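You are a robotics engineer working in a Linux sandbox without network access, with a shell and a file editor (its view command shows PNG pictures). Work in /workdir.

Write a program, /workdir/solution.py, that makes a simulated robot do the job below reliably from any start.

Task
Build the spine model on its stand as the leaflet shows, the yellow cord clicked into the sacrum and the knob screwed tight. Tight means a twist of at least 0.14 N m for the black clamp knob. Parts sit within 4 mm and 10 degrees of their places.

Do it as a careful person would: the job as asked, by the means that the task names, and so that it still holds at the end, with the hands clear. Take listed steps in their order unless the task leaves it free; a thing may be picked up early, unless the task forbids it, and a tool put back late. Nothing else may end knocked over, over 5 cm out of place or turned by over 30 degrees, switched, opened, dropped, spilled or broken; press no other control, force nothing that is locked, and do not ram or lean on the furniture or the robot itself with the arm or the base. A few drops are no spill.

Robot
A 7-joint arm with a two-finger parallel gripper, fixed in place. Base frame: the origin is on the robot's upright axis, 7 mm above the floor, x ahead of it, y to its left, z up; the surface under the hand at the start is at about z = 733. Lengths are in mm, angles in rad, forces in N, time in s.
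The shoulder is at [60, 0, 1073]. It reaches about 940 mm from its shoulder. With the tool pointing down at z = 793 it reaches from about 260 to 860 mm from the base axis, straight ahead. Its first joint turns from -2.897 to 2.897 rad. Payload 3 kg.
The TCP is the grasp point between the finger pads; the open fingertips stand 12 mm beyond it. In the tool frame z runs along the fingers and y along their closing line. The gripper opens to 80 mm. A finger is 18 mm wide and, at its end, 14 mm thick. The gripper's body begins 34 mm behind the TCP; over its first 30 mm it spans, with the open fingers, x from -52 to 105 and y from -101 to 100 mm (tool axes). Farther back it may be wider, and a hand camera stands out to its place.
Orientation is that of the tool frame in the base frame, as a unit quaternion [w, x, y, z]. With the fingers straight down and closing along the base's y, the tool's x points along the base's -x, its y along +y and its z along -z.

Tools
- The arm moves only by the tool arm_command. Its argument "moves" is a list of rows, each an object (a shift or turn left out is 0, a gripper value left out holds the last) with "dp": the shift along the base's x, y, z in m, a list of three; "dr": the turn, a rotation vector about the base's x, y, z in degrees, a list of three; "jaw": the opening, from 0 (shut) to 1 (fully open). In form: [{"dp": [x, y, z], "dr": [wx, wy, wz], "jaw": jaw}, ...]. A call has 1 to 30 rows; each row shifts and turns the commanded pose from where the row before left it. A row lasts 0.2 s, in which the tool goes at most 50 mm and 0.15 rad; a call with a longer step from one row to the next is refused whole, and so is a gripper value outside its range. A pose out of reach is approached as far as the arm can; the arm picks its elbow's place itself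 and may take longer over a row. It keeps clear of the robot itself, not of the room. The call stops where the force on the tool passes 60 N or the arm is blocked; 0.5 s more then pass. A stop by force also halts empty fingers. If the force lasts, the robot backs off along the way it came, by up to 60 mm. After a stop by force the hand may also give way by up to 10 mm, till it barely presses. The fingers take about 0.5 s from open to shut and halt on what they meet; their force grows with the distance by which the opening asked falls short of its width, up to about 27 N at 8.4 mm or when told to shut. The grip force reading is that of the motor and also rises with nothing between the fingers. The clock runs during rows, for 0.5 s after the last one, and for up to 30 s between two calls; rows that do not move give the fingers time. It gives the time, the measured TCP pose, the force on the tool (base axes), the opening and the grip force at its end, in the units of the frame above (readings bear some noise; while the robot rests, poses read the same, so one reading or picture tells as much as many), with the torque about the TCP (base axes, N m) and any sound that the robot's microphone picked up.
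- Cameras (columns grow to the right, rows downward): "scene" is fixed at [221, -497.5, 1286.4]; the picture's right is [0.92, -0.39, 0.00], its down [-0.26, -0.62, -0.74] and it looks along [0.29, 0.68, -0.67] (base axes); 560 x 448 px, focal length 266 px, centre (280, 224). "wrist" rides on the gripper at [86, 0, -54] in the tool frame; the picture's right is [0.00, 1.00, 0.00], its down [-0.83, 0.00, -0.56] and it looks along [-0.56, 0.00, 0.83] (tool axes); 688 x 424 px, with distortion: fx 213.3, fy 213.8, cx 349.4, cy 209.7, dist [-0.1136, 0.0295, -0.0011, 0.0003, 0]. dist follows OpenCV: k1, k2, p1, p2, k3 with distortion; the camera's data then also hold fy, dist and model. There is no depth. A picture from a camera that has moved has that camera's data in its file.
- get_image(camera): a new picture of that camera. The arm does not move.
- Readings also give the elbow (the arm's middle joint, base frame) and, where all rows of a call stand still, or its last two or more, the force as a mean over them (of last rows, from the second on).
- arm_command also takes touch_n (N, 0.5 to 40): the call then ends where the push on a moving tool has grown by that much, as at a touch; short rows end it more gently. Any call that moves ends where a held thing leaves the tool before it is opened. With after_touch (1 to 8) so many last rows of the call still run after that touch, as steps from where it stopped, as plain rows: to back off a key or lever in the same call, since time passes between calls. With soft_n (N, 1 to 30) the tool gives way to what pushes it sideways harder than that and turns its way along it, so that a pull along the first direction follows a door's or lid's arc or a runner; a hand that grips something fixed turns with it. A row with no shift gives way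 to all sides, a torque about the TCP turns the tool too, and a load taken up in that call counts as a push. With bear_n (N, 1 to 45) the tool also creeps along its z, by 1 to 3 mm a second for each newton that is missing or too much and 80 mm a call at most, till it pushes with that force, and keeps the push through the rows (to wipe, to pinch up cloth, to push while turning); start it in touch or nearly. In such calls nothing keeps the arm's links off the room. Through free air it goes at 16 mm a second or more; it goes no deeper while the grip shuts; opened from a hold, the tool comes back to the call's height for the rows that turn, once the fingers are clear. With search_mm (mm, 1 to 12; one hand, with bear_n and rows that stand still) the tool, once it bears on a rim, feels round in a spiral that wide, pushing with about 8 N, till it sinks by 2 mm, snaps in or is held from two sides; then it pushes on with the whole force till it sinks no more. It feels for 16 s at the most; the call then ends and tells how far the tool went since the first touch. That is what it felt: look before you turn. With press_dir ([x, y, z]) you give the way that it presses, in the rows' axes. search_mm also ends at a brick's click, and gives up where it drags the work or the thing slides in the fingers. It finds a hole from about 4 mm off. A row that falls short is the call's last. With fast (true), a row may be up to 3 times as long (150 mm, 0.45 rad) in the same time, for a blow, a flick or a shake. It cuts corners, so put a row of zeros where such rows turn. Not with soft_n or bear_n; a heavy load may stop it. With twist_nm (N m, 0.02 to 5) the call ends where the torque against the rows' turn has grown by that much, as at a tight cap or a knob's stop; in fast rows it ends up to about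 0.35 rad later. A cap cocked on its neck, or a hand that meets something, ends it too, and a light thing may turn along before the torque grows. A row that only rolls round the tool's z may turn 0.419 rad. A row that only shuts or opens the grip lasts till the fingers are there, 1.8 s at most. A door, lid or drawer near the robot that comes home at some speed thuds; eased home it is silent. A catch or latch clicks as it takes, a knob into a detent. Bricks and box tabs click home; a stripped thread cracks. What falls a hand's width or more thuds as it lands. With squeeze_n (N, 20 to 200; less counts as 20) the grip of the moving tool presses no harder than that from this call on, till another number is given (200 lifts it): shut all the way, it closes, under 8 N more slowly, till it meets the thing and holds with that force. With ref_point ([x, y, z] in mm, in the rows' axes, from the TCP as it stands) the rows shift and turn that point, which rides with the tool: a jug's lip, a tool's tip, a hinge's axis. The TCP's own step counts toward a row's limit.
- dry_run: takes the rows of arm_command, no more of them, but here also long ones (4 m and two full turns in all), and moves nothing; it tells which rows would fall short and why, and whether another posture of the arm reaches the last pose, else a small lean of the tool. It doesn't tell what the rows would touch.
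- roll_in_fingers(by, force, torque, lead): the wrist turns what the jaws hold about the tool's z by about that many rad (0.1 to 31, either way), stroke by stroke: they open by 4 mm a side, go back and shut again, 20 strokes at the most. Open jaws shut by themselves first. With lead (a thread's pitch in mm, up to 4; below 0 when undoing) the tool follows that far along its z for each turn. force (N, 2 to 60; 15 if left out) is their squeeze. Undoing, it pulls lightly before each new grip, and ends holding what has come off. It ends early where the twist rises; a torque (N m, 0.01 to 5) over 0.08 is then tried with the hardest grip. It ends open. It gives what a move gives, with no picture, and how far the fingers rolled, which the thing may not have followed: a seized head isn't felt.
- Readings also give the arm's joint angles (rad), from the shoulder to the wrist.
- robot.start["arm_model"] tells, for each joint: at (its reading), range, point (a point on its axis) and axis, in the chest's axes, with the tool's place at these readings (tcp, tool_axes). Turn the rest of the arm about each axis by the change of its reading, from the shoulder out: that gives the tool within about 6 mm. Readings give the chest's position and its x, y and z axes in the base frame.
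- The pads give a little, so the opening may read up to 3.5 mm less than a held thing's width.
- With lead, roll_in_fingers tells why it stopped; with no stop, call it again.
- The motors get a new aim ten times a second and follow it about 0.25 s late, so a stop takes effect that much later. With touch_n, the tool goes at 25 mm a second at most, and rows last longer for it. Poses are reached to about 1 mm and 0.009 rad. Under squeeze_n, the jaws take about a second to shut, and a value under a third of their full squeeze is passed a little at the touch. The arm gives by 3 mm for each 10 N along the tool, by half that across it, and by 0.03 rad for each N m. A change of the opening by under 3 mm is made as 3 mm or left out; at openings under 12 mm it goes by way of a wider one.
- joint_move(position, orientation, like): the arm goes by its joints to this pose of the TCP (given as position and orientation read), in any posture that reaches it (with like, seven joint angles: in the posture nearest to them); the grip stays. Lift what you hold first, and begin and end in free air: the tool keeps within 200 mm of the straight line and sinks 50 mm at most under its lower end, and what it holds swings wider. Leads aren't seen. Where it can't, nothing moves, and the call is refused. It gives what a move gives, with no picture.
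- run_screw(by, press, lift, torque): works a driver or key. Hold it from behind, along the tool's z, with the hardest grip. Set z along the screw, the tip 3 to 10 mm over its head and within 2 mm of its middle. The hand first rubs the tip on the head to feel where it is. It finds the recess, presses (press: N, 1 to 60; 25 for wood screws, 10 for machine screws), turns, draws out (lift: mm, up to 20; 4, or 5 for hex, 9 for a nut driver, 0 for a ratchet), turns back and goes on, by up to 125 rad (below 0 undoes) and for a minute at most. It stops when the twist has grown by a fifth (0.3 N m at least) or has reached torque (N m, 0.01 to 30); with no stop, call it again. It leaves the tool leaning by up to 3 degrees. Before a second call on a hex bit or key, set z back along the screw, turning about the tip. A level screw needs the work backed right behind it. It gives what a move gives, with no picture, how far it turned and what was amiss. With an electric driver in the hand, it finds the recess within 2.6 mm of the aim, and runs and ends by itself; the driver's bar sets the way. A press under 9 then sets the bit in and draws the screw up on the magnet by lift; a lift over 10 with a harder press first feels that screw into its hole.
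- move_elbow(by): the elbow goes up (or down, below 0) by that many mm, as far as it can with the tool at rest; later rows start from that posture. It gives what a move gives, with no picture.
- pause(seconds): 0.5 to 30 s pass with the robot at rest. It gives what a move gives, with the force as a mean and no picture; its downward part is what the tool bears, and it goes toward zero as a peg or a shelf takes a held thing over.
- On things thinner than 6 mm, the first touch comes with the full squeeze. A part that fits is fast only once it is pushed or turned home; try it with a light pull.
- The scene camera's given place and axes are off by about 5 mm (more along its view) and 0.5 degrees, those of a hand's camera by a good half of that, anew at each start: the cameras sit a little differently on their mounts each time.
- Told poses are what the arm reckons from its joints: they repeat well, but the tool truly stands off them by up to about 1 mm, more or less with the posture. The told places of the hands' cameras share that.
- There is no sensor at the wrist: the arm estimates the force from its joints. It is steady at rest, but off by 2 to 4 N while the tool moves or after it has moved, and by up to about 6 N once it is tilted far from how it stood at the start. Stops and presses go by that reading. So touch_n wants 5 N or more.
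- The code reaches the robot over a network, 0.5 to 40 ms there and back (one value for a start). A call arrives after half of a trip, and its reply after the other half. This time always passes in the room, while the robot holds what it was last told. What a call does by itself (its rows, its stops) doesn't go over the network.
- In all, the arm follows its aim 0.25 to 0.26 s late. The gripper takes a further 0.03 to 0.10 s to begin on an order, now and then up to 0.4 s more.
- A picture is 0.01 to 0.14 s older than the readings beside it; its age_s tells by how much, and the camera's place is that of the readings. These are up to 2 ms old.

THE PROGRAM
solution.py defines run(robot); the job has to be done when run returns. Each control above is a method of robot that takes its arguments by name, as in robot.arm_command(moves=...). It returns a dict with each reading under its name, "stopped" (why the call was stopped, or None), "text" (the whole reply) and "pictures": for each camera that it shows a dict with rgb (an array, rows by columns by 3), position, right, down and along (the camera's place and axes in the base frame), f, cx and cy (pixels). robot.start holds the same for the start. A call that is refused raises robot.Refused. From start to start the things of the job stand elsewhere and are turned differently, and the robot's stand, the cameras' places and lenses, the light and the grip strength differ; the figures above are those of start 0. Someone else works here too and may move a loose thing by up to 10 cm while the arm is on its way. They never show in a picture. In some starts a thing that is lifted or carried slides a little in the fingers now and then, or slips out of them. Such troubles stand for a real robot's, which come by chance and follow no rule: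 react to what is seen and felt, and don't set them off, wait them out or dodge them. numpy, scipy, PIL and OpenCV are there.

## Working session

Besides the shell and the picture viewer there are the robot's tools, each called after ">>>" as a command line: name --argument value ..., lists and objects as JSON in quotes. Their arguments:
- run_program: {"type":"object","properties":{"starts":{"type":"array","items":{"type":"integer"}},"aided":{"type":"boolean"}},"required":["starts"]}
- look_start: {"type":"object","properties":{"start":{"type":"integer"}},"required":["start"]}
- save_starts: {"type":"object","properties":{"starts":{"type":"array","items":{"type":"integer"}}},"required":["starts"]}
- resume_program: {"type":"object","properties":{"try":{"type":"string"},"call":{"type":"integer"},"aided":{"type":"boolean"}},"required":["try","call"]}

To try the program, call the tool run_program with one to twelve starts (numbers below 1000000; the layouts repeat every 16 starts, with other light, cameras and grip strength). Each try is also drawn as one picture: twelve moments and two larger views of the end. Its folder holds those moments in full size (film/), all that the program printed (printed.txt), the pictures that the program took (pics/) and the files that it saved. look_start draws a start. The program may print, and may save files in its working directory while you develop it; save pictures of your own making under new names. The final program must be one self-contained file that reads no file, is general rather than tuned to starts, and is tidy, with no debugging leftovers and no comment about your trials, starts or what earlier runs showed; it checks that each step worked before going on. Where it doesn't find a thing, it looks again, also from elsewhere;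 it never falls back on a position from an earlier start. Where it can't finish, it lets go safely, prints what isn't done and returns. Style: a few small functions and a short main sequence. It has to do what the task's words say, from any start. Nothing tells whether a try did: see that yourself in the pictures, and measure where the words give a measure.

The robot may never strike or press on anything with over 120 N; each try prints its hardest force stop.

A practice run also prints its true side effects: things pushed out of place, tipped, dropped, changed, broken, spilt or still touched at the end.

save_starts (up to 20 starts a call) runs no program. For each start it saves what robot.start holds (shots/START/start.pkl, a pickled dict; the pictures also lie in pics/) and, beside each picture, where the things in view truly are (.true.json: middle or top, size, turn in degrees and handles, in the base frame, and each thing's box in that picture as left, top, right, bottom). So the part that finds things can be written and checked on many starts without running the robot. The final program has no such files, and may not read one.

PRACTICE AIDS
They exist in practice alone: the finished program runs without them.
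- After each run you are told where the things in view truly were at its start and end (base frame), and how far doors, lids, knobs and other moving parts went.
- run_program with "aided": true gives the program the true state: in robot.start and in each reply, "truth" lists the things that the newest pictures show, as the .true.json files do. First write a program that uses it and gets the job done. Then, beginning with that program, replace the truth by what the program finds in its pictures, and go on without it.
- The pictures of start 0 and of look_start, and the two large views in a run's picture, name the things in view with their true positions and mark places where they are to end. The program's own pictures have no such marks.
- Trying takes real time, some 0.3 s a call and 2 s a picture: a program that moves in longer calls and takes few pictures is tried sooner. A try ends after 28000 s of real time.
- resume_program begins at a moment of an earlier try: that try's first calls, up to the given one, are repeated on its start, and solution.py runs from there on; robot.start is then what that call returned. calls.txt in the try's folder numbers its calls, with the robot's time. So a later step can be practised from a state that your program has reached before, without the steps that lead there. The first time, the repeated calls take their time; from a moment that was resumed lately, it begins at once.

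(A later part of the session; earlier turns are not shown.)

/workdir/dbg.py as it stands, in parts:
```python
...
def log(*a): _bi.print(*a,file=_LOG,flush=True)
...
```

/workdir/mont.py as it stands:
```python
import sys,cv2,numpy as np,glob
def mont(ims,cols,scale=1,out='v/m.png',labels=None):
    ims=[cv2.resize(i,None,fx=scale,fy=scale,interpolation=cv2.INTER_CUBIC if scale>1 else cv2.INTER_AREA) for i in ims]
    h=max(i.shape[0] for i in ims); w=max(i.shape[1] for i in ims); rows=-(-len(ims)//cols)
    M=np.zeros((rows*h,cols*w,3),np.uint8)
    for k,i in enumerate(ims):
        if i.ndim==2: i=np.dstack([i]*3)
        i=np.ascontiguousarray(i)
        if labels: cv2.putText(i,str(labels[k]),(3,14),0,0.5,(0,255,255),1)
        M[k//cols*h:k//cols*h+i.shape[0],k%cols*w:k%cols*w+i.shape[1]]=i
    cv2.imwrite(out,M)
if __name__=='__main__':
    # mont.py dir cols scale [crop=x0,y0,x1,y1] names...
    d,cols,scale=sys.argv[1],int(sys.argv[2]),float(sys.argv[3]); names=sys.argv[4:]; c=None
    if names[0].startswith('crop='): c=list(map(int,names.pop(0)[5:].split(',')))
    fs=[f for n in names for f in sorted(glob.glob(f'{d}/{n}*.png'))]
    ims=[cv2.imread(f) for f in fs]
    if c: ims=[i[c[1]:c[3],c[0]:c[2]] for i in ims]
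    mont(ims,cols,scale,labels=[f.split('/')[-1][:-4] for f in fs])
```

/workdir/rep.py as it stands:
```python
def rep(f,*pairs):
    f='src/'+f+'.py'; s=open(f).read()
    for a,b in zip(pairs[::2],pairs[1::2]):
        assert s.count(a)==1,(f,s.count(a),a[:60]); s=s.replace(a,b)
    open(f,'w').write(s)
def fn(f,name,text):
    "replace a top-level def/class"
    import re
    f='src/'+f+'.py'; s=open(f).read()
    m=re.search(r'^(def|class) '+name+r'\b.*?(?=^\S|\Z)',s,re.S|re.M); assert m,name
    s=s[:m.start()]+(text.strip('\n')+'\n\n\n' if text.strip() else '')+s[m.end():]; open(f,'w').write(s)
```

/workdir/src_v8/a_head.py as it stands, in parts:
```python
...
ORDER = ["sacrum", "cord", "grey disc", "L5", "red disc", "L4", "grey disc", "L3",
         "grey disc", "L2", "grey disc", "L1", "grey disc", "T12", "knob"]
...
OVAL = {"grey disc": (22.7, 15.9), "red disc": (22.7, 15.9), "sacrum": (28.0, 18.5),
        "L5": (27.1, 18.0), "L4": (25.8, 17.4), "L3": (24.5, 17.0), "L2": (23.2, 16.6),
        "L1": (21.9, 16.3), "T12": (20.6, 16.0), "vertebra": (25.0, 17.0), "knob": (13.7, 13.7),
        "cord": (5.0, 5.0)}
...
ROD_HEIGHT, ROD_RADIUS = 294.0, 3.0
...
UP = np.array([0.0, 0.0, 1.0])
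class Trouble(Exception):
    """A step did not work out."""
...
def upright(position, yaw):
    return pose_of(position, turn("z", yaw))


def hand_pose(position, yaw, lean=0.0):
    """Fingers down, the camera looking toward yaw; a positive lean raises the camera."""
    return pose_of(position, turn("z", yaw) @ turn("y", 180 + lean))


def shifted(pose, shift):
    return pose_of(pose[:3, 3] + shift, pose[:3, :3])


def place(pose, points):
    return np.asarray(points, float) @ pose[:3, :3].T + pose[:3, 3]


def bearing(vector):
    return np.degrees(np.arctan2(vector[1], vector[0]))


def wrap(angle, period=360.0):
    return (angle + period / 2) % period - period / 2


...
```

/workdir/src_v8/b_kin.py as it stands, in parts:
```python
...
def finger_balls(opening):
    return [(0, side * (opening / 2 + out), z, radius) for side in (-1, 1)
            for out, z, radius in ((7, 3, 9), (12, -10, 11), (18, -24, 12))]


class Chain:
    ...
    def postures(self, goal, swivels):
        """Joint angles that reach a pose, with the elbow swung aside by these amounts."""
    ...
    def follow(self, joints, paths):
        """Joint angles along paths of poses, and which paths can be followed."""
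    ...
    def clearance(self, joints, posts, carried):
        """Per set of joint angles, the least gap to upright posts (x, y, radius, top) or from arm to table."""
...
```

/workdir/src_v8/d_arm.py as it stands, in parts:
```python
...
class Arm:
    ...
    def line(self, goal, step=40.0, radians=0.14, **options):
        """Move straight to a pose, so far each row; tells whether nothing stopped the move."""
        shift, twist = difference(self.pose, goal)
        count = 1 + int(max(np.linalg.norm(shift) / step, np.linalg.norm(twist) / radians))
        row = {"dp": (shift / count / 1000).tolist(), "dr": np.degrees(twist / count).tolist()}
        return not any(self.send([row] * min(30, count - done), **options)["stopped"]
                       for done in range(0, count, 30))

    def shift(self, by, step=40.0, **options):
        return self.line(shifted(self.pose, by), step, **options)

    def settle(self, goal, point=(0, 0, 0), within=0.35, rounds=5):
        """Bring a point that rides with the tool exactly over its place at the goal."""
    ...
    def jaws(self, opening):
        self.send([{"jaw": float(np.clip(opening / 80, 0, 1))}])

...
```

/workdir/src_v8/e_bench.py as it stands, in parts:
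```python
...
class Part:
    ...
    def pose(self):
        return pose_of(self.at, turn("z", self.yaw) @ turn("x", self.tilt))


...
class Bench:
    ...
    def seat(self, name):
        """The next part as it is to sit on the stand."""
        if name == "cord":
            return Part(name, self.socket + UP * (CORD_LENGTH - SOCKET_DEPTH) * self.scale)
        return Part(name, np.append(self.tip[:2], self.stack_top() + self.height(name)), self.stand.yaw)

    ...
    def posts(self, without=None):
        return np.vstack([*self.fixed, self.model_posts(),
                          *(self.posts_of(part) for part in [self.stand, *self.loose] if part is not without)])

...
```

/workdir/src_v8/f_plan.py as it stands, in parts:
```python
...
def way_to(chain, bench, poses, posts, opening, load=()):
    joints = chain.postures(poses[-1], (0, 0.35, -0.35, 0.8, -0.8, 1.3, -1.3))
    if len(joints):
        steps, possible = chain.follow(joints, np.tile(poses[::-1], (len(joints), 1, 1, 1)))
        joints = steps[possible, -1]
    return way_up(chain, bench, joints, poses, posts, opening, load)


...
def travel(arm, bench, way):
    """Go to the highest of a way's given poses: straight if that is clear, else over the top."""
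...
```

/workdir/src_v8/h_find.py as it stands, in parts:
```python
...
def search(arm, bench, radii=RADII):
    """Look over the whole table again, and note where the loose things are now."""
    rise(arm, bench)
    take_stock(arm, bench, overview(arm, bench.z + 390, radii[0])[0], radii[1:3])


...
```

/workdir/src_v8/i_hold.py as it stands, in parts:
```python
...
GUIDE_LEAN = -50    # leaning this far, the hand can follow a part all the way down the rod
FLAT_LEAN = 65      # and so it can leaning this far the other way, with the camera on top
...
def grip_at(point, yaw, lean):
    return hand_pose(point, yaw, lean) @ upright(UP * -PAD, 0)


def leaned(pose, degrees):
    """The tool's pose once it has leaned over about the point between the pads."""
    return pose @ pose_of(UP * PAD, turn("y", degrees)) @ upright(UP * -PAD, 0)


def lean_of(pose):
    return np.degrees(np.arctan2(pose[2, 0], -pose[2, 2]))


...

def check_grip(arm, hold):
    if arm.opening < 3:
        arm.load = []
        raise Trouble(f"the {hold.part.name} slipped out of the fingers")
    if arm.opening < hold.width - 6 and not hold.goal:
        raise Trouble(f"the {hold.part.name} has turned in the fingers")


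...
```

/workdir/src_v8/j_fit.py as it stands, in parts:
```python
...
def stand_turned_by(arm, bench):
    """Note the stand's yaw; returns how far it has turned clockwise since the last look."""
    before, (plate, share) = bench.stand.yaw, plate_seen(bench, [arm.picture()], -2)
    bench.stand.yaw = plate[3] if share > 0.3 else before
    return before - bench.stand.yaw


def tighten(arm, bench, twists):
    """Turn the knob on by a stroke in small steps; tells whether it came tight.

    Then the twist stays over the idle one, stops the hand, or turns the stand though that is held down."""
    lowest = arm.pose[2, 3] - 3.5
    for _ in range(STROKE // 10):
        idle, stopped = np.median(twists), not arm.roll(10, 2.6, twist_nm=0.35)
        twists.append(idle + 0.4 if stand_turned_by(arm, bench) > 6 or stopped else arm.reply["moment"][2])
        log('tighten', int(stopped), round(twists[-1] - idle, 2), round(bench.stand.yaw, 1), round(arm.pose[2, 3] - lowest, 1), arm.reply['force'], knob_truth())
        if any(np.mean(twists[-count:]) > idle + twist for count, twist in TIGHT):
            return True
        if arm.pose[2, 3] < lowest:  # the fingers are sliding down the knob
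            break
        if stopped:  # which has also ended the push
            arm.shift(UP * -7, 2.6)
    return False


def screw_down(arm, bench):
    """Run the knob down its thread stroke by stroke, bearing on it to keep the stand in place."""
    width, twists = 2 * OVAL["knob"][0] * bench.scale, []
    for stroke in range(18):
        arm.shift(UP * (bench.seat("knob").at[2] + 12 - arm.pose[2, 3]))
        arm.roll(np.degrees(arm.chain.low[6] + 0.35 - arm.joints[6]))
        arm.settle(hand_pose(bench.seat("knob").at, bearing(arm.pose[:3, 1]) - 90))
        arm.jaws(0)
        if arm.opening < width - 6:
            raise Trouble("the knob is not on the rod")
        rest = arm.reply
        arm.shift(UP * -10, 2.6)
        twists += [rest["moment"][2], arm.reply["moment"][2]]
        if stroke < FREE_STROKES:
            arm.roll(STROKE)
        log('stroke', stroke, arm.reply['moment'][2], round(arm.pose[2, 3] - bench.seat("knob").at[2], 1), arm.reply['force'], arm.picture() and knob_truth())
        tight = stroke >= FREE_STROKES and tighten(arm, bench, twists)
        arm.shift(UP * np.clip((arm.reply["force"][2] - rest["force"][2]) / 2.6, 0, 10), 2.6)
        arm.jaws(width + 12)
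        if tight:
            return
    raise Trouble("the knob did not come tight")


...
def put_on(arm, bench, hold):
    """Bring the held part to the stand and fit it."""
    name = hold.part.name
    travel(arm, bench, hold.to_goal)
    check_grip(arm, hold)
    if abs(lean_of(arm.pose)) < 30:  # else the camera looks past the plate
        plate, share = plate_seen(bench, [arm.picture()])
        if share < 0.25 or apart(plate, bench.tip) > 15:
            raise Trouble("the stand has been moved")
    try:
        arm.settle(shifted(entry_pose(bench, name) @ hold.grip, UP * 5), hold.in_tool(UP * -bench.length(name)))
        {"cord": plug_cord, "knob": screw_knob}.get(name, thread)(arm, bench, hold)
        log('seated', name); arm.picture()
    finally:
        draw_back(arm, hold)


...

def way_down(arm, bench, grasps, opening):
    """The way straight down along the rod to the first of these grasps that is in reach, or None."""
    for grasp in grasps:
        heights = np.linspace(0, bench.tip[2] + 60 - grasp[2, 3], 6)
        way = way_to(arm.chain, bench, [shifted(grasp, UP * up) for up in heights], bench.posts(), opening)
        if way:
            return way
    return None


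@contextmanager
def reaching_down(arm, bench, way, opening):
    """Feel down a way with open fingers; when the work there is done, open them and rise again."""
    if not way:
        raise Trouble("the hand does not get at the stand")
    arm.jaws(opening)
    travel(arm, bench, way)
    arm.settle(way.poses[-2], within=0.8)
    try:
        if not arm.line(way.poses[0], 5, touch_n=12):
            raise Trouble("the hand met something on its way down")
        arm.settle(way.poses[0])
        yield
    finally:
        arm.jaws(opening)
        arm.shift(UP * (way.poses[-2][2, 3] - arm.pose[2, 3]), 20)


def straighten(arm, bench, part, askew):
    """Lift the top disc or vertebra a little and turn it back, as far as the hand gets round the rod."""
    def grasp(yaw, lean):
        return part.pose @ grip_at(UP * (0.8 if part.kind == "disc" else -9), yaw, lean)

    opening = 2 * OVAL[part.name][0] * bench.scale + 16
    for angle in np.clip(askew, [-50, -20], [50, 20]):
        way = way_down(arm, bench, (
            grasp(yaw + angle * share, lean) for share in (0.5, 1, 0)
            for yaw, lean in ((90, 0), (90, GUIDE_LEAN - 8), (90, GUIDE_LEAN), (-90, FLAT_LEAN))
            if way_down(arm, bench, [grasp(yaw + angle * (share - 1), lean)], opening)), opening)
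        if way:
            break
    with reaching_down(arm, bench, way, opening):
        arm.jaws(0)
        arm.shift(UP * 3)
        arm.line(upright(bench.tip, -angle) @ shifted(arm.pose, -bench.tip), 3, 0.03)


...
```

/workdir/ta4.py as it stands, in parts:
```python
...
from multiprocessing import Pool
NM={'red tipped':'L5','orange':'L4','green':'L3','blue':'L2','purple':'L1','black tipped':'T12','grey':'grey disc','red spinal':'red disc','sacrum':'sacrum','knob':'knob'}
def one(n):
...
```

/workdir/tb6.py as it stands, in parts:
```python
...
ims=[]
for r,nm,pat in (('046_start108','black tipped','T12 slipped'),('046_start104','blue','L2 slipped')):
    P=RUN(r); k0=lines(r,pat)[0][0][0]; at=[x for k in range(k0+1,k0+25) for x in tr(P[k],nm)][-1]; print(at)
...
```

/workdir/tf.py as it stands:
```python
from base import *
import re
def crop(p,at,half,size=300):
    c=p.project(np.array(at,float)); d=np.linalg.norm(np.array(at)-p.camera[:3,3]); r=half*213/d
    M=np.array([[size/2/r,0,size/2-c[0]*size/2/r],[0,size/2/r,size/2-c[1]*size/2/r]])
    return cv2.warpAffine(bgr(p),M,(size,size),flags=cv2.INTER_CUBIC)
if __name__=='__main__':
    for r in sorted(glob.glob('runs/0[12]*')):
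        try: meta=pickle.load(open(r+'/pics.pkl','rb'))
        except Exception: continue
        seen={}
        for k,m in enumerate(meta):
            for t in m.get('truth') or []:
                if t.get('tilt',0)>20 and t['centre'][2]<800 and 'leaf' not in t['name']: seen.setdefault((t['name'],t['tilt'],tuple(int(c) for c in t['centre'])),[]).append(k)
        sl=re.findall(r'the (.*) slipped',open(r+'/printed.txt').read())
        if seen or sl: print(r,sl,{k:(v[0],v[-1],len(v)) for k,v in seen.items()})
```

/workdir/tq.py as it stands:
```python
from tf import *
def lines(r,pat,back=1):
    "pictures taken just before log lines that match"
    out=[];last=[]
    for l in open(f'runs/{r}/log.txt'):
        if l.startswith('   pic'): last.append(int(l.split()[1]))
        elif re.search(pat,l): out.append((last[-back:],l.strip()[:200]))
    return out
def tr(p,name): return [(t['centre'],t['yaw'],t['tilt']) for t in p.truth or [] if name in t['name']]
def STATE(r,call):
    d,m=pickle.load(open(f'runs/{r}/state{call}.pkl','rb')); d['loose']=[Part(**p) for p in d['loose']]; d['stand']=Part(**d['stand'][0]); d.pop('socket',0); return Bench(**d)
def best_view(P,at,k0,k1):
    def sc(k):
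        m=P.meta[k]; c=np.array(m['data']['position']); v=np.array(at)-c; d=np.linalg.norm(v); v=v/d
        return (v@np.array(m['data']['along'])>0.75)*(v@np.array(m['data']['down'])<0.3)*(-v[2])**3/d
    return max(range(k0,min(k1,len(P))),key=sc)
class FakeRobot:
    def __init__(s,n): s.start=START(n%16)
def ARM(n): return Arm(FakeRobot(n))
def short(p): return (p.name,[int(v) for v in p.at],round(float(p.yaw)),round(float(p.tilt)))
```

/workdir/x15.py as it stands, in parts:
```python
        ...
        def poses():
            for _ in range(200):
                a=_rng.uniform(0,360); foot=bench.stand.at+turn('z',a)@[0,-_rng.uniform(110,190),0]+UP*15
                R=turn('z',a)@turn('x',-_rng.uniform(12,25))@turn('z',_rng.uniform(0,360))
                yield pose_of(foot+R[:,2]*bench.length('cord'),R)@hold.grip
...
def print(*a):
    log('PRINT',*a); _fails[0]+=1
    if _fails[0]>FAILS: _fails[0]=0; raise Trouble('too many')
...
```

```bash
cd /workdir && for r in 046_start106 046_start109; do echo $r; grep -E '^(tighten|stroke)' runs/$r/log.txt | tail -22 | sed -E "s/\('black[^)]*\),? ?//" | cut -c1-130; done
```

```text
046_start106
tighten 0 -0.01 121.2 2.2 [-4.0, -1.9, 19.5] [('model', [477, 116, 880], 121, 0), ]
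tighten 0 0.07 121.4 2.1 [2.1, -3.2, 18.8] [('model', [477, 116, 880], 121, 0), ]
tighten 0 -0.02 121.4 2.1 [-5.0, -1.8, 18.6] [('model', [477, 116, 880], 121, 0), ]
tighten 0 -0.03 121.4 2.0 [-0.5, -3.6, 20.7] [('model', [477, 116, 880], 121, 0), ]
tighten 0 -0.12 121.2 2.1 [-1.9, -4.2, 20.0] [('model', [477, 116, 880], 121, 0), ]
tighten 0 0.06 121.1 2.1 [-0.9, -2.7, 20.8] [('model', [477, 116, 880], 121, 0), ]
tighten 0 0.05 120.9 2.0 [-2.9, -1.6, 20.5] [('model', [477, 116, 880], 121, 0), ]
tighten 0 -0.11 121.1 2.0 [-2.4, -1.6, 20.0] [('model', [477, 116, 880], 121, 0), ]
tighten 0 -0.01 121.2 1.9 [-2.2, -3.2, 17.5] [('model', [477, 116, 880], 121, 0), ]
stroke 8 0.17 -0.7 [-6.2, -0.4, 21.1] [('model', [477, 116, 880], 121, 0), ]
tighten 0 0.06 121.6 3.5 [-6.3, 0.5, 24.4] [('model', [477, 116, 880], 121, 0), ]
tighten 0 -0.05 121.0 3.4 [-7.5, 0.2, 24.6] [('model', [477, 116, 880], 121, 0), ]
tighten 0 -0.03 121.4 3.4 [-7.4, 1.6, 22.6] [('model', [477, 116, 880], 121, 0), ]
tighten 0 0.01 121.2 3.4 [-4.4, 2.3, 21.0] [('model', [477, 116, 880], 121, 0), ]
tighten 0 0.04 121.1 3.2 [-6.1, 1.3, 20.1] [('model', [477, 116, 880], 121, 0), ]
tighten 0 0.03 121.6 3.2 [-5.7, 0.7, 20.9] [('model', [477, 116, 880], 121, 0), ]
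tighten 0 0.03 121.3 3.1 [-5.5, 2.6, 20.5] [('model', [477, 116, 880], 121, 0), ]
tighten 0 0.07 121.4 3.1 [-5.6, 1.8, 21.1] [('model', [477, 116, 880], 121, 0), ]
tighten 0 0.08 121.4 3.1 [-6.7, 0.8, 20.5] [('model', [477, 116, 880], 121, 0), ]
tighten 0 0.27 121.2 3.1 [-5.9, 1.5, 19.8] [('model', [477, 116, 880], 121, 0), ]
tighten 0 0.28 121.0 3.0 [-5.7, 2.6, 20.1] [('model', [477, 116, 880], 121, 0), ]
tighten 0 0.58 120.9 2.2 [-2.5, 1.2, 18.0] [('model', [477, 116, 880], 121, 0), ]
046_start109
tighten 0 -0.03 291.1 0.9 [-0.6, 2.6, 6.8] [('model', [649, 158, 882], -69, 0), ]
tighten 0 0.11 291.1 0.7 [0.5, -0.9, 7.8] [('model', [649, 158, 882], -69, 0), ]
tighten 0 0.1 290.9 0.7 [1.6, -0.7, 7.1] [('model', [649, 158, 882], -69, 0), ]
tighten 0 0.15 291.3 0.7 [0.4, 0.2, 6.3] [('model', [649, 158, 882], -69, 0), ]
tighten 0 0.28 291.4 0.6 [-2.4, -1.2, 6.9] [('model', [649, 158, 882], -69, 0), ]
stroke 8 0.08 -2.4 [-1.5, 0.7, 12.4] [('model', [649, 158, 882], -69, 0), ]
tighten 0 0.07 290.6 3.3 [-0.8, 0.2, 11.2] [('model', [649, 158, 882], -69, 0), ]
tighten 0 0.15 289.1 3.3 [-1.0, 0.5, 12.0] [('model', [649, 158, 882], -69, 0), ]
tighten 0 0.06 291.1 3.1 [-1.3, 0.4, 11.6] [('model', [649, 158, 882], -69, 0), ]
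tighten 0 0.05 291.4 3.0 [-2.6, 0.5, 11.3] [('model', [649, 158, 882], -69, 0), ]
tighten 0 -0.1 295.2 2.8 [-1.7, 0.1, 11.5] [('model', [649, 158, 882], -69, 0), ]
tighten 0 0.12 291.3 2.7 [-1.5, 0.9, 10.4] [('model', [649, 158, 882], -69, 0), ]
tighten 0 0.15 291.3 2.3 [-0.5, 0.3, 10.5] [('model', [649, 158, 882], -69, 0), ]
tighten 0 0.09 291.1 2.2 [-1.0, 0.7, 9.1] [('model', [649, 158, 882], -69, 0), ]
tighten 0 0.24 291.0 2.0 [-0.4, 1.9, 8.2] [('model', [649, 158, 882], -69, 0), ]
tighten 0 0.3 291.0 1.0 [0.5, -0.8, 7.4] [('model', [649, 158, 882], -69, 0), ]
tighten 0 0.18 290.9 0.5 [-2.1, -1.6, 7.8] [('model', [649, 158, 882], -69, 0), ]
tighten 0 0.24 291.0 0.4 [-2.8, 0.9, 5.1] [('model', [649, 158, 882], -69, 0), ]
tighten 0 0.37 291.0 0.2 [-2.7, -1.2, 5.4] [('model', [649, 158, 882], -69, 0), ]
tighten 0 0.11 290.8 0.2 [-1.6, -0.5, 5.2] [('model', [649, 158, 882], -69, 0), ]
tighten 0 0.24 290.7 0.2 [-1.8, 1.3, 5.5] [('model', [649, 158, 882], -69, 0), ]
tighten 0 0.32 290.7 0.2 [1.0, 1.3, 5.1] [('model', [649, 158, 882], -69, 0), ]
```

```bash
cd /workdir && cat > e1.py <<'E'
from rep import *
fn('i_hold','check_grip','''
def check_grip(arm, hold, slack=6.0):
    if arm.opening < min(2.5 * ROD_RADIUS, hold.width - 2):  # shut, or shut on the rod
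        arm.load = []
        raise Trouble(f"the {hold.part.name} slipped out of the fingers")
    if arm.opening < hold.width - slack and not hold.goal:
        raise Trouble(f"the {hold.part.name} has shifted in the fingers")
''')
rep('j_fit','''    travel(arm, bench, hold.to_goal)
    check_grip(arm, hold)''','''    travel(arm, bench, hold.to_goal)
    check_grip(arm, hold, 1.2)''',
'''    lowest = arm.pose[2, 3] - 3.5
''','''    lowest = bench.seat("knob").at[2] - 2.5
''',
'''        twists.append(idle + 0.4 if stand_turned_by(arm, bench) > 6 or stopped else arm.reply["moment"][2])
''','''        turned = stand_turned_by(arm, bench)
        twists.append(idle + max(turned / 10, 0.4) if stopped or turned > 4 else arm.reply["moment"][2])
''',
'''arm.settle(hand_pose(bench.seat("knob").at, bearing''','''arm.settle(hand_pose(bench.seat("knob").at + UP * 3, bearing''')
E
python3 e1.py; for r in 046_start103 046_start104; do echo == $r; cat runs/$r/printed.txt; grep -E '^(askew|STEP|TROUBLE)' runs/$r/log.txt | cut -c1-90 | awk '/askew/ {if ($(NF-3)>5 || $(NF-3)<-5 || $(NF-4)>5 || $(NF-4)<-5) print; next} {print}'; done
```

```text
== 046_start103
The L5 was not straightened: the hand does not get at the stand.
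The red disc was not straightened: the hand does not get at the stand.
The L4 was not straightened: the hand does not get at the stand.
The L4 was not straightened: the hand does not get at the stand.
The L4 was not straightened: the hand does not get at the stand.
The spine model is built.
STEP 0 call 74
STEP 1 call 116
STEP 2 call 160
askew grey disc 0.6 0.96 [-0.36  0.98]
STEP 3 call 233
askew L5 -6.0 0.86 [ 0.35 -0.37]
askew L5 -5.3 0.92 [ 0.62 -0.51]
STEP 4 call 287
askew red disc 6.4 0.98 [-0.76  0.48]
askew red disc 4.6 0.98 [-0.47  0.31]
STEP 5 call 343
askew L4 7.6 0.88 [-0.28  0.32]
askew L4 6.9 0.83 [-0.16  0.48]
askew L4 7.1 0.85 [0.  0.8]
askew L4 7.4 0.9 [-0.15  0.5 ]
STEP 6 call 410
askew grey disc -0.3 0.85 [-0.12 -0.12]
STEP 7 call 450
askew L3 -1.7 0.75 [-0.15  0.21]
STEP 8 call 491
STEP 9 call 531
askew L2 1.4 0.78 [0.06 0.74]
STEP 10 call 573
STEP 11 call 610
STEP 12 call 651
askew grey disc 1.1 0.6 [0.8  1.14]
STEP 13 call 687
askew T12 2.8 0.44 [-0.3  -0.28]
STEP 14 call 727
== 046_start104
The red disc was not straightened: the hand does not get at the stand.
The red disc was not straightened: the hand does not get at the stand.
The red disc was not straightened: the hand does not get at the stand.
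The L3 was not straightened: the hand does not get at the stand.
The L3 was not straightened: the hand does not get at the stand.
The L3 was not straightened: the hand does not get at the stand.
Trying again: the grey disc slipped out of the fingers.
The grey disc was not straightened: the hand does not get at the stand.
The grey disc was not straightened: the hand does not get at the stand.
The grey disc was not straightened: the hand does not get at the stand.
The grey disc was not straightened: the hand does not get at the stand.
The grey disc was not straightened: the hand does not get at the stand.
Not done: the grey disc sits 13 degrees askew.
Trying again: the L2 slipped out of the fingers.
Trying again: the L2 was not found.
Trying again: the L2 was not found.
Trying again: the L2 was not found.
Trying again: the L2 was not found.
Trying again: the L2 was not found.
CRASH ^^^^^^^^^^^^^^^^^^^^^^^^^^^^^
  File "solution.py", line 2079, in _n
    if r['time']>2500: raise RuntimeError('too long')
                       ^^^^^^^^^^^^^^^^^^^^^^^^^^^^^^
RuntimeError: too long

STEP 0 call 48
STEP 1 call 83
STEP 2 call 122
STEP 3 call 214
askew L5 1.8 0.94 [-1.39 -0.81]
STEP 4 call 264
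askew red disc -6.4 1.0 [-1.47 -0.16]
askew red disc -6.6 0.99 [-1.44 -0.53]
askew red disc -7.2 0.98 [-1.43 -0.04]
askew red disc -6.9 1.0 [-1.25 -0.07]
STEP 5 call 345
askew L4 3.9 0.86 [ 0.39 -0.8 ]
STEP 6 call 385
STEP 7 call 424
askew L3 7.2 0.85 [ 0.04 -0.83]
askew L3 8.1 0.85 [ 0.24 -0.17]
askew L3 8.0 0.83 [ 0.36 -0.58]
askew L3 7.3 0.86 [ 0.35 -0.75]
STEP 8 call 513
TROUBLE the grey disc slipped out of the fingers
STEP 8 call 529
askew grey disc -12.5 0.7 [-0.21  0.29]
askew grey disc -12.7 0.7 [ 0.06 -0.14]
askew grey disc -12.4 0.72 [-0.    0.37]
askew grey disc -13.8 0.7 [0.09 0.31]
askew grey disc -12.6 0.67 [-0.54  0.05]
askew grey disc -13.4 0.75 [-0.53  0.69]
STEP 9 call 668
TROUBLE the L2 slipped out of the fingers
STEP 9 call 684
TROUBLE the L2 was not found
STEP 9 call 858
TROUBLE the L2 was not found
STEP 9 call 1046
TROUBLE the L2 was not found
STEP 9 call 1220
TROUBLE the L2 was not found
STEP 9 call 1379
TROUBLE the L2 was not found
STEP 9 call 1527
```

```bash
cd /workdir && cat > tc2.py <<'E'
from tq import *
import base; base.log=lambda *a:None
def cands(r,call,name):
    b=STATE(r,call); a=ARM(int(r.split('start')[1])); part=b.seat(name); opening = 2 * OVAL[name][0] * b.scale + 16
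    print(r,name,'yaw',round(b.stand.yaw),b.tip,'depth',round(b.tip[2]-part.at[2]))
    for base_,leans in ((90,(0,-15,-30,-42,-50,-58,-66,-75)),(-90,(55,65,75,85))):
      for lean in leans:
        ok=[o for o in (-60,-45,-30,-15,0,15,30,45,60) if way_down(a,b,[part.pose @ grip_at(UP * (0.8 if part.kind == "disc" else -9), base_+o, lean)],opening)]
        if ok: print('   ',base_,lean,ok)
for x in (('046_start103',233,'L5'),('046_start103',287,'red disc'),('046_start103',343,'L4'),('046_start104',264,'red disc'),('046_start104',424,'L3'),('046_start104',529,'grey disc')): cands(*x)
E
time python3 tc2.py; cat src/b_kin.py
```

```text
046_start103 L5 yaw 98 [ 634.09  -65.4  1067.  ] depth 208
    90 -50 [-60, -45, 15, 60]
    90 -58 [-60]
    90 -66 [-60]
    -90 65 [-60, 30, 45, 60]
    -90 75 [-60, 30, 45, 60]
    -90 85 [45, 60]
046_start103 red disc yaw 98 [ 636.62  -65.1  1067.  ] depth 197
    90 -50 [-45, 15]
    -90 65 [30, 45]
    -90 75 [30, 45]
    -90 85 [45]
046_start103 L4 yaw 98 [ 636.11  -65.13 1067.  ] depth 169
    90 -50 [-60, -45, 15, 60]
    90 -58 [-60]
    90 -66 [-60]
    90 -75 [-60]
    -90 65 [-60, 30, 45, 60]
    -90 75 [-60, 30, 45, 60]
    -90 85 [-60, 30, 45, 60]
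046_start104 red disc yaw 83 [ 632.73  -66.08 1030.3 ] depth 178
    90 -50 [-45, -30, -15, 15, 30, 45]
    90 -58 [-45, -30]
    90 -66 [-45]
    90 -75 [-45]
    -90 65 [-45, 45]
    -90 75 [-45, 45]
    -90 85 [-45]
046_start104 L3 yaw 83 [ 631.11  -66.67 1030.3 ] depth 117
    90 -50 [-60, -45, -30, -15, 15, 30, 45, 60]
    90 -58 [-60, -45, -30]
    90 -66 [-60, -45]
    90 -75 [-60, -45, 60]
    -90 65 [-60, -45, 45, 60]
    -90 75 [-60, -45, 45, 60]
    -90 85 [-60, -45, 45, 60]
046_start104 grey disc yaw 83 [ 633.39  -66.57 1030.3 ] depth 108
    90 -50 [-45, -30, -15, 15, 30, 45]
    90 -58 [-45, -30]
    90 -66 [-45]
    90 -75 [-45]
    -90 65 [-45, 45]
    -90 75 [-45, 45]
    -90 85 [-45, 45]
# ---------------------------------------------------------------- the arm's shape

# Per joint: link length, offset and twist, then the sign and zero of its reading.
CHAIN = [(0, 0, 0, 1, 0), (0, 0, -90, 1, 0), (0, 316, 90, 1, 0), (82.5, 0, 90, -1, 0),
         (-82.5, 384, -90, 1, 0), (0, 0, 90, -1, np.pi), (88, 207, 90, 1, np.pi)]
LINKS = [pose_of(turn("x", twist) @ [length, 0, offset], turn("x", twist))
         for length, offset, twist, _, _ in CHAIN]
# Balls (x, y, z, radius) that cover the elbow, the forearm, the wrist and the hand.
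BALLS = {
    3: [(0, 0, -55, 75), (0, 0, 55, 75), (-82, 70, 0, 72)],
    4: [(0, 0, -280, 70), (0, 0, -220, 68), (0, 50, -180, 58), (0, 80, -130, 48),
        (0, 88, -90, 48), (0, 92, -50, 48), (0, 80, 0, 62), (0, 30, 0, 62)],
    5: [(0, 0, 8, 60), (45, 0, 0, 56), (88, 35, 0, 54), (88, -15, 0, 54)],
    6: [(0, 0, -175, 50), (0, 0, -135, 50), (0, -62, -122, 30),
        (40, 0, -100, 14), (62, 0, -100, 14), (84, 0, -95, 16)]
       + [(x, y, z, radius) for y in (-8, 8) for x, z, radius in ((88, -78, 24), (84, -62, 16))]
       + [(-38, y, z, 14) for y in (-8, 8) for z in (-59, -80, -100)]
       + [(x, y, -44, 10) for x in (-9, 9) for y in range(-91, 92, 14)]
       + [(0, y, z, 19) for y in range(-84, 85, 21) for z in (-62, -82)],
}


def finger_balls(opening):
    return [(0, side * (opening / 2 + out), z, radius) for side in (-1, 1)
            for out, z, radius in ((7, 3, 9), (12, -10, 11), (18, -24, 12))]


class Chain:
    """Kinematics of the arm, for many sets of joint angles at once."""

    def __init__(self, start):
        model = start["arm_model"]
        chest = pose_of(start["chest position"], np.array(start["chest axes"]).T)
        self.shoulder = place(chest, model["point"][0])
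        self.low, self.high = (np.array(model["range"]) + [0.06, -0.06]).T
        self.floor = self.shoulder[2] - 333  # the table's top, give or take a centimetre
        self.low[3] = 0.56   # the elbow stays a little short of stretched
        self.high[5] = 2.45  # and the hand clear of the forearm

    def frames(self, joints):
        frame, frames = upright(self.shoulder, 0), []
        for link, (*_, sign, zero), reading in zip(LINKS, CHAIN, joints.T):
            angle = sign * reading + zero
            spin = np.tile(np.eye(4), (len(joints), 1, 1))
            spin[:, 0, 0] = spin[:, 1, 1] = np.cos(angle)
            spin[:, 1, 0], spin[:, 0, 1] = np.sin(angle), -np.sin(angle)
            frame = frame @ link @ spin
            frames.append(frame)
        return np.stack(frames, 1)

    def solve(self, joints, goals, rounds=8, swivel=1.0):
        """The joint angles nearest to the given ones at the goals, and which got there."""
        freedom, signs = np.array([1, 1, swivel, 1, 1, 1, 1])[:, None], np.array(CHAIN)[:, 3:4]
        for _ in range(rounds):
            frames = self.frames(joints)
            shift, twist = difference(frames[:, 6], goals)
            error = np.hstack([shift / 1000, twist])
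            reached = np.abs(error).max(1) < 5e-4
            if reached.all():
                break
            axes, levers = frames[:, :, :3, 2] * signs, frames[:, 6:, :3, 3] - frames[:, :, :3, 3]
            effect = np.concatenate([np.cross(axes, levers / 1000), axes], -1)
            normal = np.swapaxes(effect, 1, 2) @ (freedom * effect) + 1e-6 * np.eye(6)
            step = ((freedom * effect) @ np.linalg.solve(normal, error[..., None]))[..., 0]
            step /= np.maximum(1, np.abs(step).max(1, keepdims=True) / 0.35)
            joints = np.clip(joints + step, self.low, self.high)
        return joints, reached

    def postures(self, goal, swivels):
        """Joint angles that reach a pose, with the elbow swung aside by these amounts."""
        azimuth = np.radians(bearing(goal[:3, 3] - self.shoulder))
        roll = azimuth - np.radians(bearing(goal[:3, 1]) - 90)
        middle = (self.low[6] + self.high[6]) / 2
        roll = middle + wrap(roll - middle, 2 * np.pi)
        seeds = np.array([[azimuth - 0.7 * s, 0.5, s, 1.7, 0, 0.9, roll] for s in swivels])
        joints, reached = self.solve(seeds, goal, rounds=25, swivel=0.0)
        return joints[reached]

    def follow(self, joints, paths):
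        """Joint angles along paths of poses, and which paths can be followed."""
        steps, possible = [], True
        for goals in np.swapaxes(paths, 0, 1):
            joints, reached = self.solve(joints, goals)
            possible = possible & reached
            steps.append(joints)
        return np.stack(steps, 1), possible

    def clearance(self, joints, posts, carried):
        """Per set of joint angles, the least gap to upright posts (x, y, radius, top) or from arm to table."""
        frames = self.frames(joints)
        centres, radii = [], []
        for link, balls in BALLS.items():
            balls = np.array(balls + carried if link == 6 else balls, float)
            centres.append(np.einsum("nij,kj->nki", frames[:, link, :3, :3], balls[:, :3])
                           + frames[:, link, None, :3, 3])
            radii.append(balls[:, 3] + (8 if link < 6 else 0))
        x, y, z = np.concatenate(centres, 1).astype(np.float32).transpose(2, 0, 1)[..., None]
        posts = np.asarray(posts, np.float32)
        aside = np.maximum(np.sqrt((x - posts[:, 0]) ** 2 + (y - posts[:, 1]) ** 2) - posts[:, 2], 0)
        gaps = np.sqrt((aside ** 2 + np.maximum(z - posts[:, 3], 0) ** 2).min(-1))
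        radii = np.concatenate(radii)
        return (np.where(radii > 45, np.minimum(gaps, z[..., 0] - self.floor), gaps) - radii).min(1)


real	0m8.145s
user	0m8.139s
sys	0m0.091s
```

```bash
cd /workdir && cat > tc3.py <<'E'
from tq import *
import base; base.log=lambda *a:None
r,call,name='046_start103',233,'L5'
b=STATE(r,call); a=ARM(103); part=b.seat(name); opening = 2 * OVAL[name][0] * b.scale + 16
print(a.chain.low,a.chain.high)
for lean in (-46,-50):
 for o in (-30,-15,-8,0,8,15,30):
    g=part.pose @ grip_at(UP * -9, 90+o, lean); H=np.linspace(0,b.tip[2]+60-g[2,3],6); poses=[shifted(g,UP*h) for h in H]
    J=a.chain.postures(poses[-1],(0,0.35,-0.35,0.8,-0.8,1.3,-1.3)); J0=a.chain.postures(poses[0],(0,0.35,-0.35,0.8,-0.8,1.3,-1.3))
    s=''
    if len(J):
        st,ok=a.chain.follow(J,np.tile(poses[::-1],(len(J),1,1,1))); s=[(st[i,-1].round(1),round(float(a.chain.clearance(st[i],b.posts(),finger_balls(opening)).min()),1)) for i in np.flatnonzero(ok)][:2]
    print(lean,o,len(J),len(J0),J0[:1].round(2),s)
E
python3 tc3.py
```

```text
[-2.8  -1.67 -2.8   0.56 -2.8  -0.52 -3.59] [2.8  1.67 2.8  2.98 2.8  2.45 2.02]
-46 -30 4 7 [[-0.17  0.91  0.    1.25  0.15  1.78 -2.97]] [(array([-0.2,  0.9, -0. ,  1.2,  0.2,  1.8, -3. ]), 5.6), (array([-0.4,  0.9,  0.3,  1.2, -0. ,  1.8, -2.8]), 5.6)]
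-46 -15 0 6 [[-0.11  0.93  0.    1.21  0.    1.81 -3.14]] 
-46 -8 0 6 [[-0.09  0.92  0.    1.22 -0.07  1.8  -3.22]] 
-46 0 3 5 [[-0.06  0.91  0.    1.25 -0.15  1.78 -3.31]] [(array([-0.1,  0.9,  0. ,  1.2, -0.2,  1.8, -3.3]), 5.6), (array([-0.3,  0.9,  0.4,  1.2, -0.4,  1.8, -3.2]), 5.6)]
-46 8 3 5 [[-0.03  0.88  0.    1.29 -0.23  1.74 -3.4 ]] [(array([-0. ,  0.9,  0. ,  1.3, -0.2,  1.7, -3.4]), 5.6), (array([-0.3,  0.9,  0.3,  1.3, -0.4,  1.8, -3.3]), 5.6)]
-46 15 2 4 [[-0.    0.85  0.    1.35 -0.29  1.69 -3.47]] [(array([-0.2,  0.9,  0.3,  1.3, -0.5,  1.8, -3.4]), 5.6), (array([-0.5,  1. ,  0.8,  1.3, -0.8,  1.9, -3.2]), 5.6)]
-46 30 1 3 [[-0.22  0.82  0.35  1.47 -0.64  1.66 -3.49]] [(array([-0.7,  1.2,  1.2,  1.4, -1.2,  2. , -3.3]), 5.6)]
-50 -30 0 7 [[-0.18  0.98  0.    1.13  0.16  1.89 -2.96]] 
-50 -15 0 6 [[-0.11  1.    0.    1.08  0.    1.93 -3.14]] 
-50 -8 0 6 [[-0.08  1.    0.    1.09 -0.08  1.92 -3.23]] 
-50 0 0 5 [[-0.05  0.98  0.    1.13 -0.16  1.89 -3.32]] 
-50 8 0 5 [[-0.02  0.95  0.    1.19 -0.24  1.84 -3.41]] 
-50 15 1 4 [[ 0.01  0.91  0.    1.26 -0.31  1.79 -3.48]] [(array([-0.2,  1. ,  0.4,  1.2, -0.5,  1.9, -3.4]), 10.4)]
-50 30 0 3 [[-0.2   0.87  0.35  1.4  -0.67  1.75 -3.49]] 
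```

```bash
cd /workdir && sed -i 's/b.tip\[2\]+60-g/b.tip[2]+20-g/; s/for lean in (-46,-50)/for lean in (-50,-58)/' tc3.py && python3 tc3.py | cut -c1-150
```

```text
[-2.8  -1.67 -2.8   0.56 -2.8  -0.52 -3.59] [2.8  1.67 2.8  2.98 2.8  2.45 2.02]
-50 -30 4 7 [[-0.18  0.98  0.    1.13  0.16  1.89 -2.96]] [(array([-0.2,  1. , -0. ,  1.1,  0.2,  1.9, -3. ]), 10.4), (array([-0.4,  1. ,  0.3,  1.1, 
-50 -15 0 6 [[-0.11  1.    0.    1.08  0.    1.93 -3.14]] 
-50 -8 0 6 [[-0.08  1.    0.    1.09 -0.08  1.92 -3.23]] 
-50 0 3 5 [[-0.05  0.98  0.    1.13 -0.16  1.89 -3.32]] [(array([-0.1,  1. ,  0. ,  1.1, -0.2,  1.9, -3.3]), 10.4), (array([-0.3,  1. ,  0.4,  1.1, -0
-50 8 3 5 [[-0.02  0.95  0.    1.19 -0.24  1.84 -3.41]] [(array([-0. ,  0.9,  0. ,  1.2, -0.3,  1.8, -3.4]), 10.4), (array([-0.2,  1. ,  0.3,  1.2, -0
-50 15 2 4 [[ 0.01  0.91  0.    1.26 -0.31  1.79 -3.48]] [(array([-0.2,  0.9,  0.3,  1.2, -0.5,  1.9, -3.4]), 10.4), (array([-0.5,  1.1,  0.8,  1.2, -
-50 30 2 3 [[-0.2   0.87  0.35  1.4  -0.67  1.75 -3.49]] [(array([-0.4,  1. ,  0.7,  1.4, -0.9,  1.9, -3.4]), 10.4), (array([-0.6,  1.3,  1.2,  1.3, -
-58 -30 0 7 [[-0.19  1.17  0.    0.83  0.19  2.14 -2.94]] 
-58 -15 0 7 [[-0.11  1.23  0.    0.72  0.    2.21 -3.14]] 
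-58 -8 0 6 [[-0.08  1.21  0.    0.75 -0.09  2.19 -3.24]] 
-58 0 0 5 [[-0.04  1.17  0.    0.83 -0.19  2.14 -3.34]] 
-58 8 0 5 [[-0.    1.11  0.    0.94 -0.28  2.07 -3.43]] 
-58 15 0 4 [[ 0.03  1.06  0.    1.04 -0.36  1.99 -3.5 ]] 
-58 30 0 3 [[-0.15  0.98  0.35  1.25 -0.73  1.92 -3.51]] 
```

```bash
cd /workdir && cat > e2.py <<'E'
from rep import *
fn('j_fit','way_down','''
def way_down(arm, bench, grasps, opening):
    """The way down along the rod to the first of these grasps that is in reach, or None.

    Over the rod, where its reach is shortest, the hand leans less."""
    for grasp in grasps:
        poses = [shifted(grasp, UP * up) for up in np.linspace(0, max(bench.tip[2] - 15 - grasp[2, 3], 0), 6)]
        above = leaned(shifted(poses[-1], UP * 60), -0.4 * lean_of(grasp))
        way = way_to(arm.chain, bench, [*poses, above], bench.posts(), opening)
        if way:
            return way
    return None
''')
rep('j_fit','''    arm.jaws(opening)
    travel(arm, bench, way)
    arm.settle(way.poses[-2], within=0.8)
    try:
        if not arm.line(way.poses[0], 5, touch_n=12):
            raise Trouble("the hand met something on its way down")
        arm.settle(way.poses[0])
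        yield
    finally:
        arm.jaws(opening)
        arm.shift(UP * (way.poses[-2][2, 3] - arm.pose[2, 3]), 20)
''','''    grasp, *_, top, above, _ = way.poses
    arm.jaws(opening)
    travel(arm, bench, way)
    arm.settle(above, within=0.8)
    try:
        if not all(arm.line(pose, 5, touch_n=12) for pose in (top, grasp)):
            raise Trouble("the hand met something on its way down")
        arm.settle(grasp)
        yield
    finally:
        arm.jaws(opening)
        arm.shift(UP * (top[2, 3] - arm.pose[2, 3]), 20)
        arm.line(arm.pose @ np.linalg.inv(top) @ above, 20)
''',
'''    for angle in np.clip(askew, [-50, -20], [50, 20]):
        way = way_down(arm, bench, (
            grasp(yaw + angle * share, lean) for share in (0.5, 1, 0)
            for yaw, lean in ((90, 0), (90, GUIDE_LEAN - 8), (90, GUIDE_LEAN), (-90, FLAT_LEAN))
            if way_down(arm, bench, [grasp(yaw + angle * (share - 1), lean)], opening)), opening)
''','''    slants = np.array([0, 15, -15, 30, -30, 45, -45] if part.kind == "disc" else [0, 8, -8, 16, -16])
    for angle in np.clip(askew, [-50, -20], [50, 20]):
        way = way_down(arm, bench, (
            grasp(side + yaw, lean) for yaw in (angle / 2, *angle + slants, 0)
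            for side, lean in ((90, 0), (90, GUIDE_LEAN - 8), (90, GUIDE_LEAN), (-90, FLAT_LEAN))
            if way_down(arm, bench, [grasp(side + yaw - angle, lean)], opening)), opening)
''')
E
python3 e2.py; grep -n "contextmanager" -B3 -A3 src/j_fit.py
cat > tc4.py <<'E'
from tq import *
import base; base.log=lambda *a:None
from multiprocessing import Pool
R=[]
for r in sorted(glob.glob('runs/02[49]*')+glob.glob('runs/03[0-6]*')+glob.glob('runs/04*')):
    st=sorted(int(f.split('state')[-1][:-4]) for f in glob.glob(r+'/state*.pkl'))
    if st and not STATE(r[5:],st[0]).built: R.append((r[5:],st[0]))
R=list({r.split('start')[1]:(r,c) for r,c in R}.values())
class Got(Exception): pass
def rd(arm,bench,way,opening): raise Got(way)
base.reaching_down=rd
def one(x):
    b=STATE(*x); a=ARM(int(x[0].split('start')[1])); out=[]; t=time.time()
    for i,name in enumerate(ORDER[:-1]):
        p=max([p for p in b.loose if p.name==name] or [None],key=lambda p:p and np.hypot(*p.at[:2]))
        if p: b.loose.remove(p)
        if i in (2,3,6,7,10,11,12,13):
            for askew in (12,-12):
                try: straighten(a,b,b.seat(name),askew)
                except Got as g:
                    w=g.args[0]
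                    if not w: out.append((i,askew,'NO'))
                    else:
                        o=wrap(bearing(w.poses[0][:3,1])-b.stand.yaw,180)-askew
                        if abs(o)>7: out.append((i,askew,round(o)))
        b.built.append(name)
    return x[0],round(b.stand.yaw),round(time.time()-t),out
if __name__=='__main__':
    print(len(R))
    with Pool(2) as pool:
        for r in pool.imap(one,R):
            if r[-1]: print(*r,flush=True)
E
time python3 tc4.py
```

```text
186-    return None
187-
188-
189:@contextmanager
190-def reaching_down(arm, bench, way, opening):
191-    """Feel down a way with open fingers; when the work there is done, open them and rise again."""
192-    if not way:
43
024_start13 291 4 [(2, 12, 15), (2, -12, 30), (3, 12, 8), (3, -12, 'NO'), (6, 12, 15), (6, -12, 30), (7, 12, 8), (7, -12, 'NO')]
024_start4 267 3 [(2, 12, -15), (3, 12, -8), (6, 12, -15)]
029_start84 267 3 [(2, 12, -15), (3, 12, -8), (6, 12, -15)]
045_start100 267 3 [(2, 12, -15), (3, 12, -8), (6, 12, -15)]
046_start109 291 4 [(2, 12, 15), (2, -12, 30), (3, 12, 8), (3, -12, 'NO'), (6, 12, 15), (6, -12, 30), (7, 12, 8), (7, -12, 'NO')]
real	0m34.230s
user	1m7.100s
sys	0m0.084s
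```

```bash
cd /workdir && ls runs/046_start109/state* | sed 's/.*state//' | sort -n | tr '\n' ' '; grep -E '^(askew|STEP|TROUBLE)' runs/046_start109/log.txt | cut -c1-40 | tr '\n' ';'; sed -i 's/^for x in.*/for x in eval(sys.argv[1]): cands(*x)/; s/(-60,-45,-30,-15,0,15,30,45,60)/range(-36,37,4)/' tc2.py
```

```text
62.pkl 103.pkl 149.pkl 196.pkl 240.pkl 283.pkl 321.pkl 389.pkl 433.pkl 473.pkl 541.pkl 605.pkl 643.pkl 703.pkl 739.pkl STEP 0 call 62;STEP 1 call 103;STEP 2 call 149;askew grey disc -3.0 0.98 [ 0.74 -0.5 ];STEP 3 call 196;askew L5 1.8 0.86 [ 0.31 -0.04];STEP 4 call 240;askew red disc 2.2 1.0 [ 0.5 -0.9];STEP 5 call 283;askew L4 0.9 0.9 [-0.46 -0.21];STEP 6 call 321;askew grey disc 5.2 0.92 [-0.05  0.59];askew grey disc -1.5 0.84 [ 0.33 -0.06];STEP 7 call 389;askew L3 0.9 0.9 [-0.13  0.18];STEP 8 call 433;askew grey disc 1.8 0.77 [ 0.12 -0.02];STEP 9 call 473;askew L2 -6.0 0.89 [-0.95 -0.33];askew L2 0.9 0.85 [-0.66  0.26];STEP 10 call 541;askew grey disc 10.6 0.67 [-0.31 -0.19];askew grey disc -1.5 0.71 [-0.98 -0.48];STEP 11 call 605;askew L1 -3.0 0.73 [ 0.11 -0.57];STEP 12 call 643;askew grey disc -1.3 0.56 [-0.42 -0.46];STEP 13 call 703;askew T12 -0.3 0.72 [-0.45 -0.56];STEP 14 call 739;
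```

```bash
cd /workdir && python3 tc2.py "[('046_start109',196,'L5'),('046_start109',389,'L3')]"
```

```text
046_start109 L5 yaw 291 [ 640.47  153.68 1024.8 ] depth 186
    90 -50 [8, 12, 16, 20, 24, 28, 32, 36]
    90 -58 [12, 16, 20, 24, 28, 32, 36]
    90 -66 [12, 16, 20, 24, 28, 32, 36]
    90 -75 [8, 12, 16, 20, 24, 28]
    -90 65 [-36, -32, -28, -24]
    -90 75 [-36, -32, -28, -24, -20]
    -90 85 [-36, -32, -28, -24, -20]
046_start109 L3 yaw 291 [ 640.39  153.58 1024.8 ] depth 116
    90 -50 [-32, -28, 8, 12, 16, 20, 24, 28, 32, 36]
    90 -58 [-36, 12, 16, 20, 24, 28, 32, 36]
    90 -66 [12, 16, 20, 24, 28, 32, 36]
    90 -75 [8, 12, 16, 20, 24, 28, 32, 36]
    -90 65 [-36, -32, -28, -24]
    -90 75 [-36, -32, -28, -24, -20]
    -90 85 [-36, -32, -28, -24, -20]
```

```bash
cd /workdir && cat > e3.py <<'E'
from rep import *
rep('j_fit','''    slants = np.array([0, 15, -15, 30, -30, 45, -45] if part.kind == "disc" else [0, 8, -8, 16, -16])
''','''    slants = np.array([0, 10, -10, 20, -20] + [32, -32, 45, -45] * (part.kind == "disc"))
''','''((90, 0), (90, GUIDE_LEAN - 8), (90, GUIDE_LEAN), (-90, FLAT_LEAN))''','''((90, 0), *((90, GUIDE_LEAN + more) for more in (-8, 0, 4)), (-90, FLAT_LEAN))''')
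E
python3 e3.py; time python3 tc4.py
```

```text
43
024_start13 291 3 [(2, 12, 10), (2, -12, 20), (3, 12, 10), (3, -12, 20), (6, 12, 10), (6, -12, 20), (7, 12, 10), (7, -12, 20)]
024_start4 267 3 [(2, 12, -10), (3, 12, -10)]
029_start84 267 3 [(2, 12, -10), (3, 12, -10)]
045_start100 267 3 [(2, 12, -10), (3, 12, -10)]
046_start109 291 3 [(2, 12, 10), (2, -12, 20), (3, 12, 10), (3, -12, 20), (6, -12, 20)]
real	0m32.599s
user	1m3.242s
sys	0m0.063s
```

```bash
cd /workdir && cat > tc5.py <<'E'
from tq import *
NM={'L5':'red tipped','L4':'orange','L3':'green','L2':'blue','L1':'purple','T12':'black tipped','grey disc':'disc','red disc':'disc','knob':'knob','cord':'cord','sacrum':'sacrum'}
for r in sorted(glob.glob('runs/02[49]*')+glob.glob('runs/03[0-6]*')+glob.glob('runs/04*')):
    r=r[5:]
    try: L=open(f'runs/{r}/log.txt').read().split('\n')
    except: continue
    P=None
    for i,l in enumerate(L):
        m=re.match(r'TROUBLE the (.*) (slipped|has turned)',l)
        if not m: continue
        P=P or RUN(r)
        pos=[x for x in L[:i] if x.startswith('   >')]; W=[(float(re.search(r' w (\S+)',x)[1]),eval(re.search(r'\[.*?\]',x)[0])) for x in pos[-25:]]
        j=max([k for k,w in enumerate(W) if w[0]>7] or [0])
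        k0=int([x for x in L[:i] if x.startswith('   pic')][-1].split()[1])
        st=[t for k in range(k0,-1,-1) for t in P.meta[k]['truth'] or [] if 'stand' in t['name']]
        if not st: continue
        before={t['name']:t for k in range(k0-3) for t in P.meta[k]['truth'] or []}
        after={t['name']:t for k in range(min(k0+16,len(P)-1),k0,-1) for t in P.meta[k]['truth'] or []}
        S=upright(np.array(st[0]['centre']),st[0]['yaw']); loc=lambda c: place(np.linalg.inv(S),c).round().astype(int).tolist()
        ch=[(loc(t['centre']),t['tilt']) for n,t in after.items() if NM[m[1]] in n and n in before and np.linalg.norm(np.subtract(t['centre'],before[n]['centre']))>4]
        print(r,m[1],m[2],'between',loc(W[j][1]),loc(W[min(j+1,len(W)-1)][1]),'->',ch)
E
python3 tc5.py
```

```text
024_start2 cord slipped between [23, 221, 422] [9, 158, 422] -> [([88, 285, -144], 90)]
024_start8 grey disc slipped between [-187, 132, 214] [-171, 112, 216] -> []
024_start8 L2 slipped between [43, -160, 220] [15, -149, 213] -> [([184, -55, -131], 176)]
029_start80 L5 slipped between [504, -248, -128] [504, -248, -67] -> [([464, -270, -133], 0)]
029_start80 grey disc slipped between [-80, -231, 223] [-72, -160, 233] -> []
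029_start92 cord slipped between [147, -215, 136] [106, -206, 321] -> [([57, -109, -99], 75)]
029_start94 L1 slipped between [-256, 84, -66] [-195, 109, 178] -> [([-188, 121, -112], 90)]
032_start0 cord slipped between [76, 28, 155] [76, 28, 155] -> [([40, 51, -127], 90)]
032_start5 cord slipped between [-90, -93, 154] [-90, -93, 154] -> [([-42, -168, -149], 90)]
033_start0 cord slipped between [127, -53, 156] [127, -53, 156] -> [([36, -47, -127], 90)]
033_start9 cord slipped between [92, 34, 144] [92, 34, 145] -> [([60, 121, -144], 90)]
033_start9 L1 slipped between [162, 41, -38] [162, 41, -38] -> [([38, 64, -120], 176)]
046_start104 grey disc slipped between [-311, 111, -129] [-311, 112, -73] -> []
046_start104 L2 slipped between [214, -145, 220] [107, -122, 230] -> [([98, -34, -114], 90)]
046_start106 L5 slipped between [319, -318, 214] [203, -283, 250] -> [([300, -374, -101], 90)]
046_start108 T12 slipped between [-144, 165, 220] [-65, 89, 232] -> [([-19, 73, -123], 150)]
046_start110 L2 slipped between [-118, -220, -66] [-119, -221, 57] -> [([-97, -209, -135], 0)]
046_start113 cord slipped between [122, 130, 79] [122, 130, 120] -> []
```

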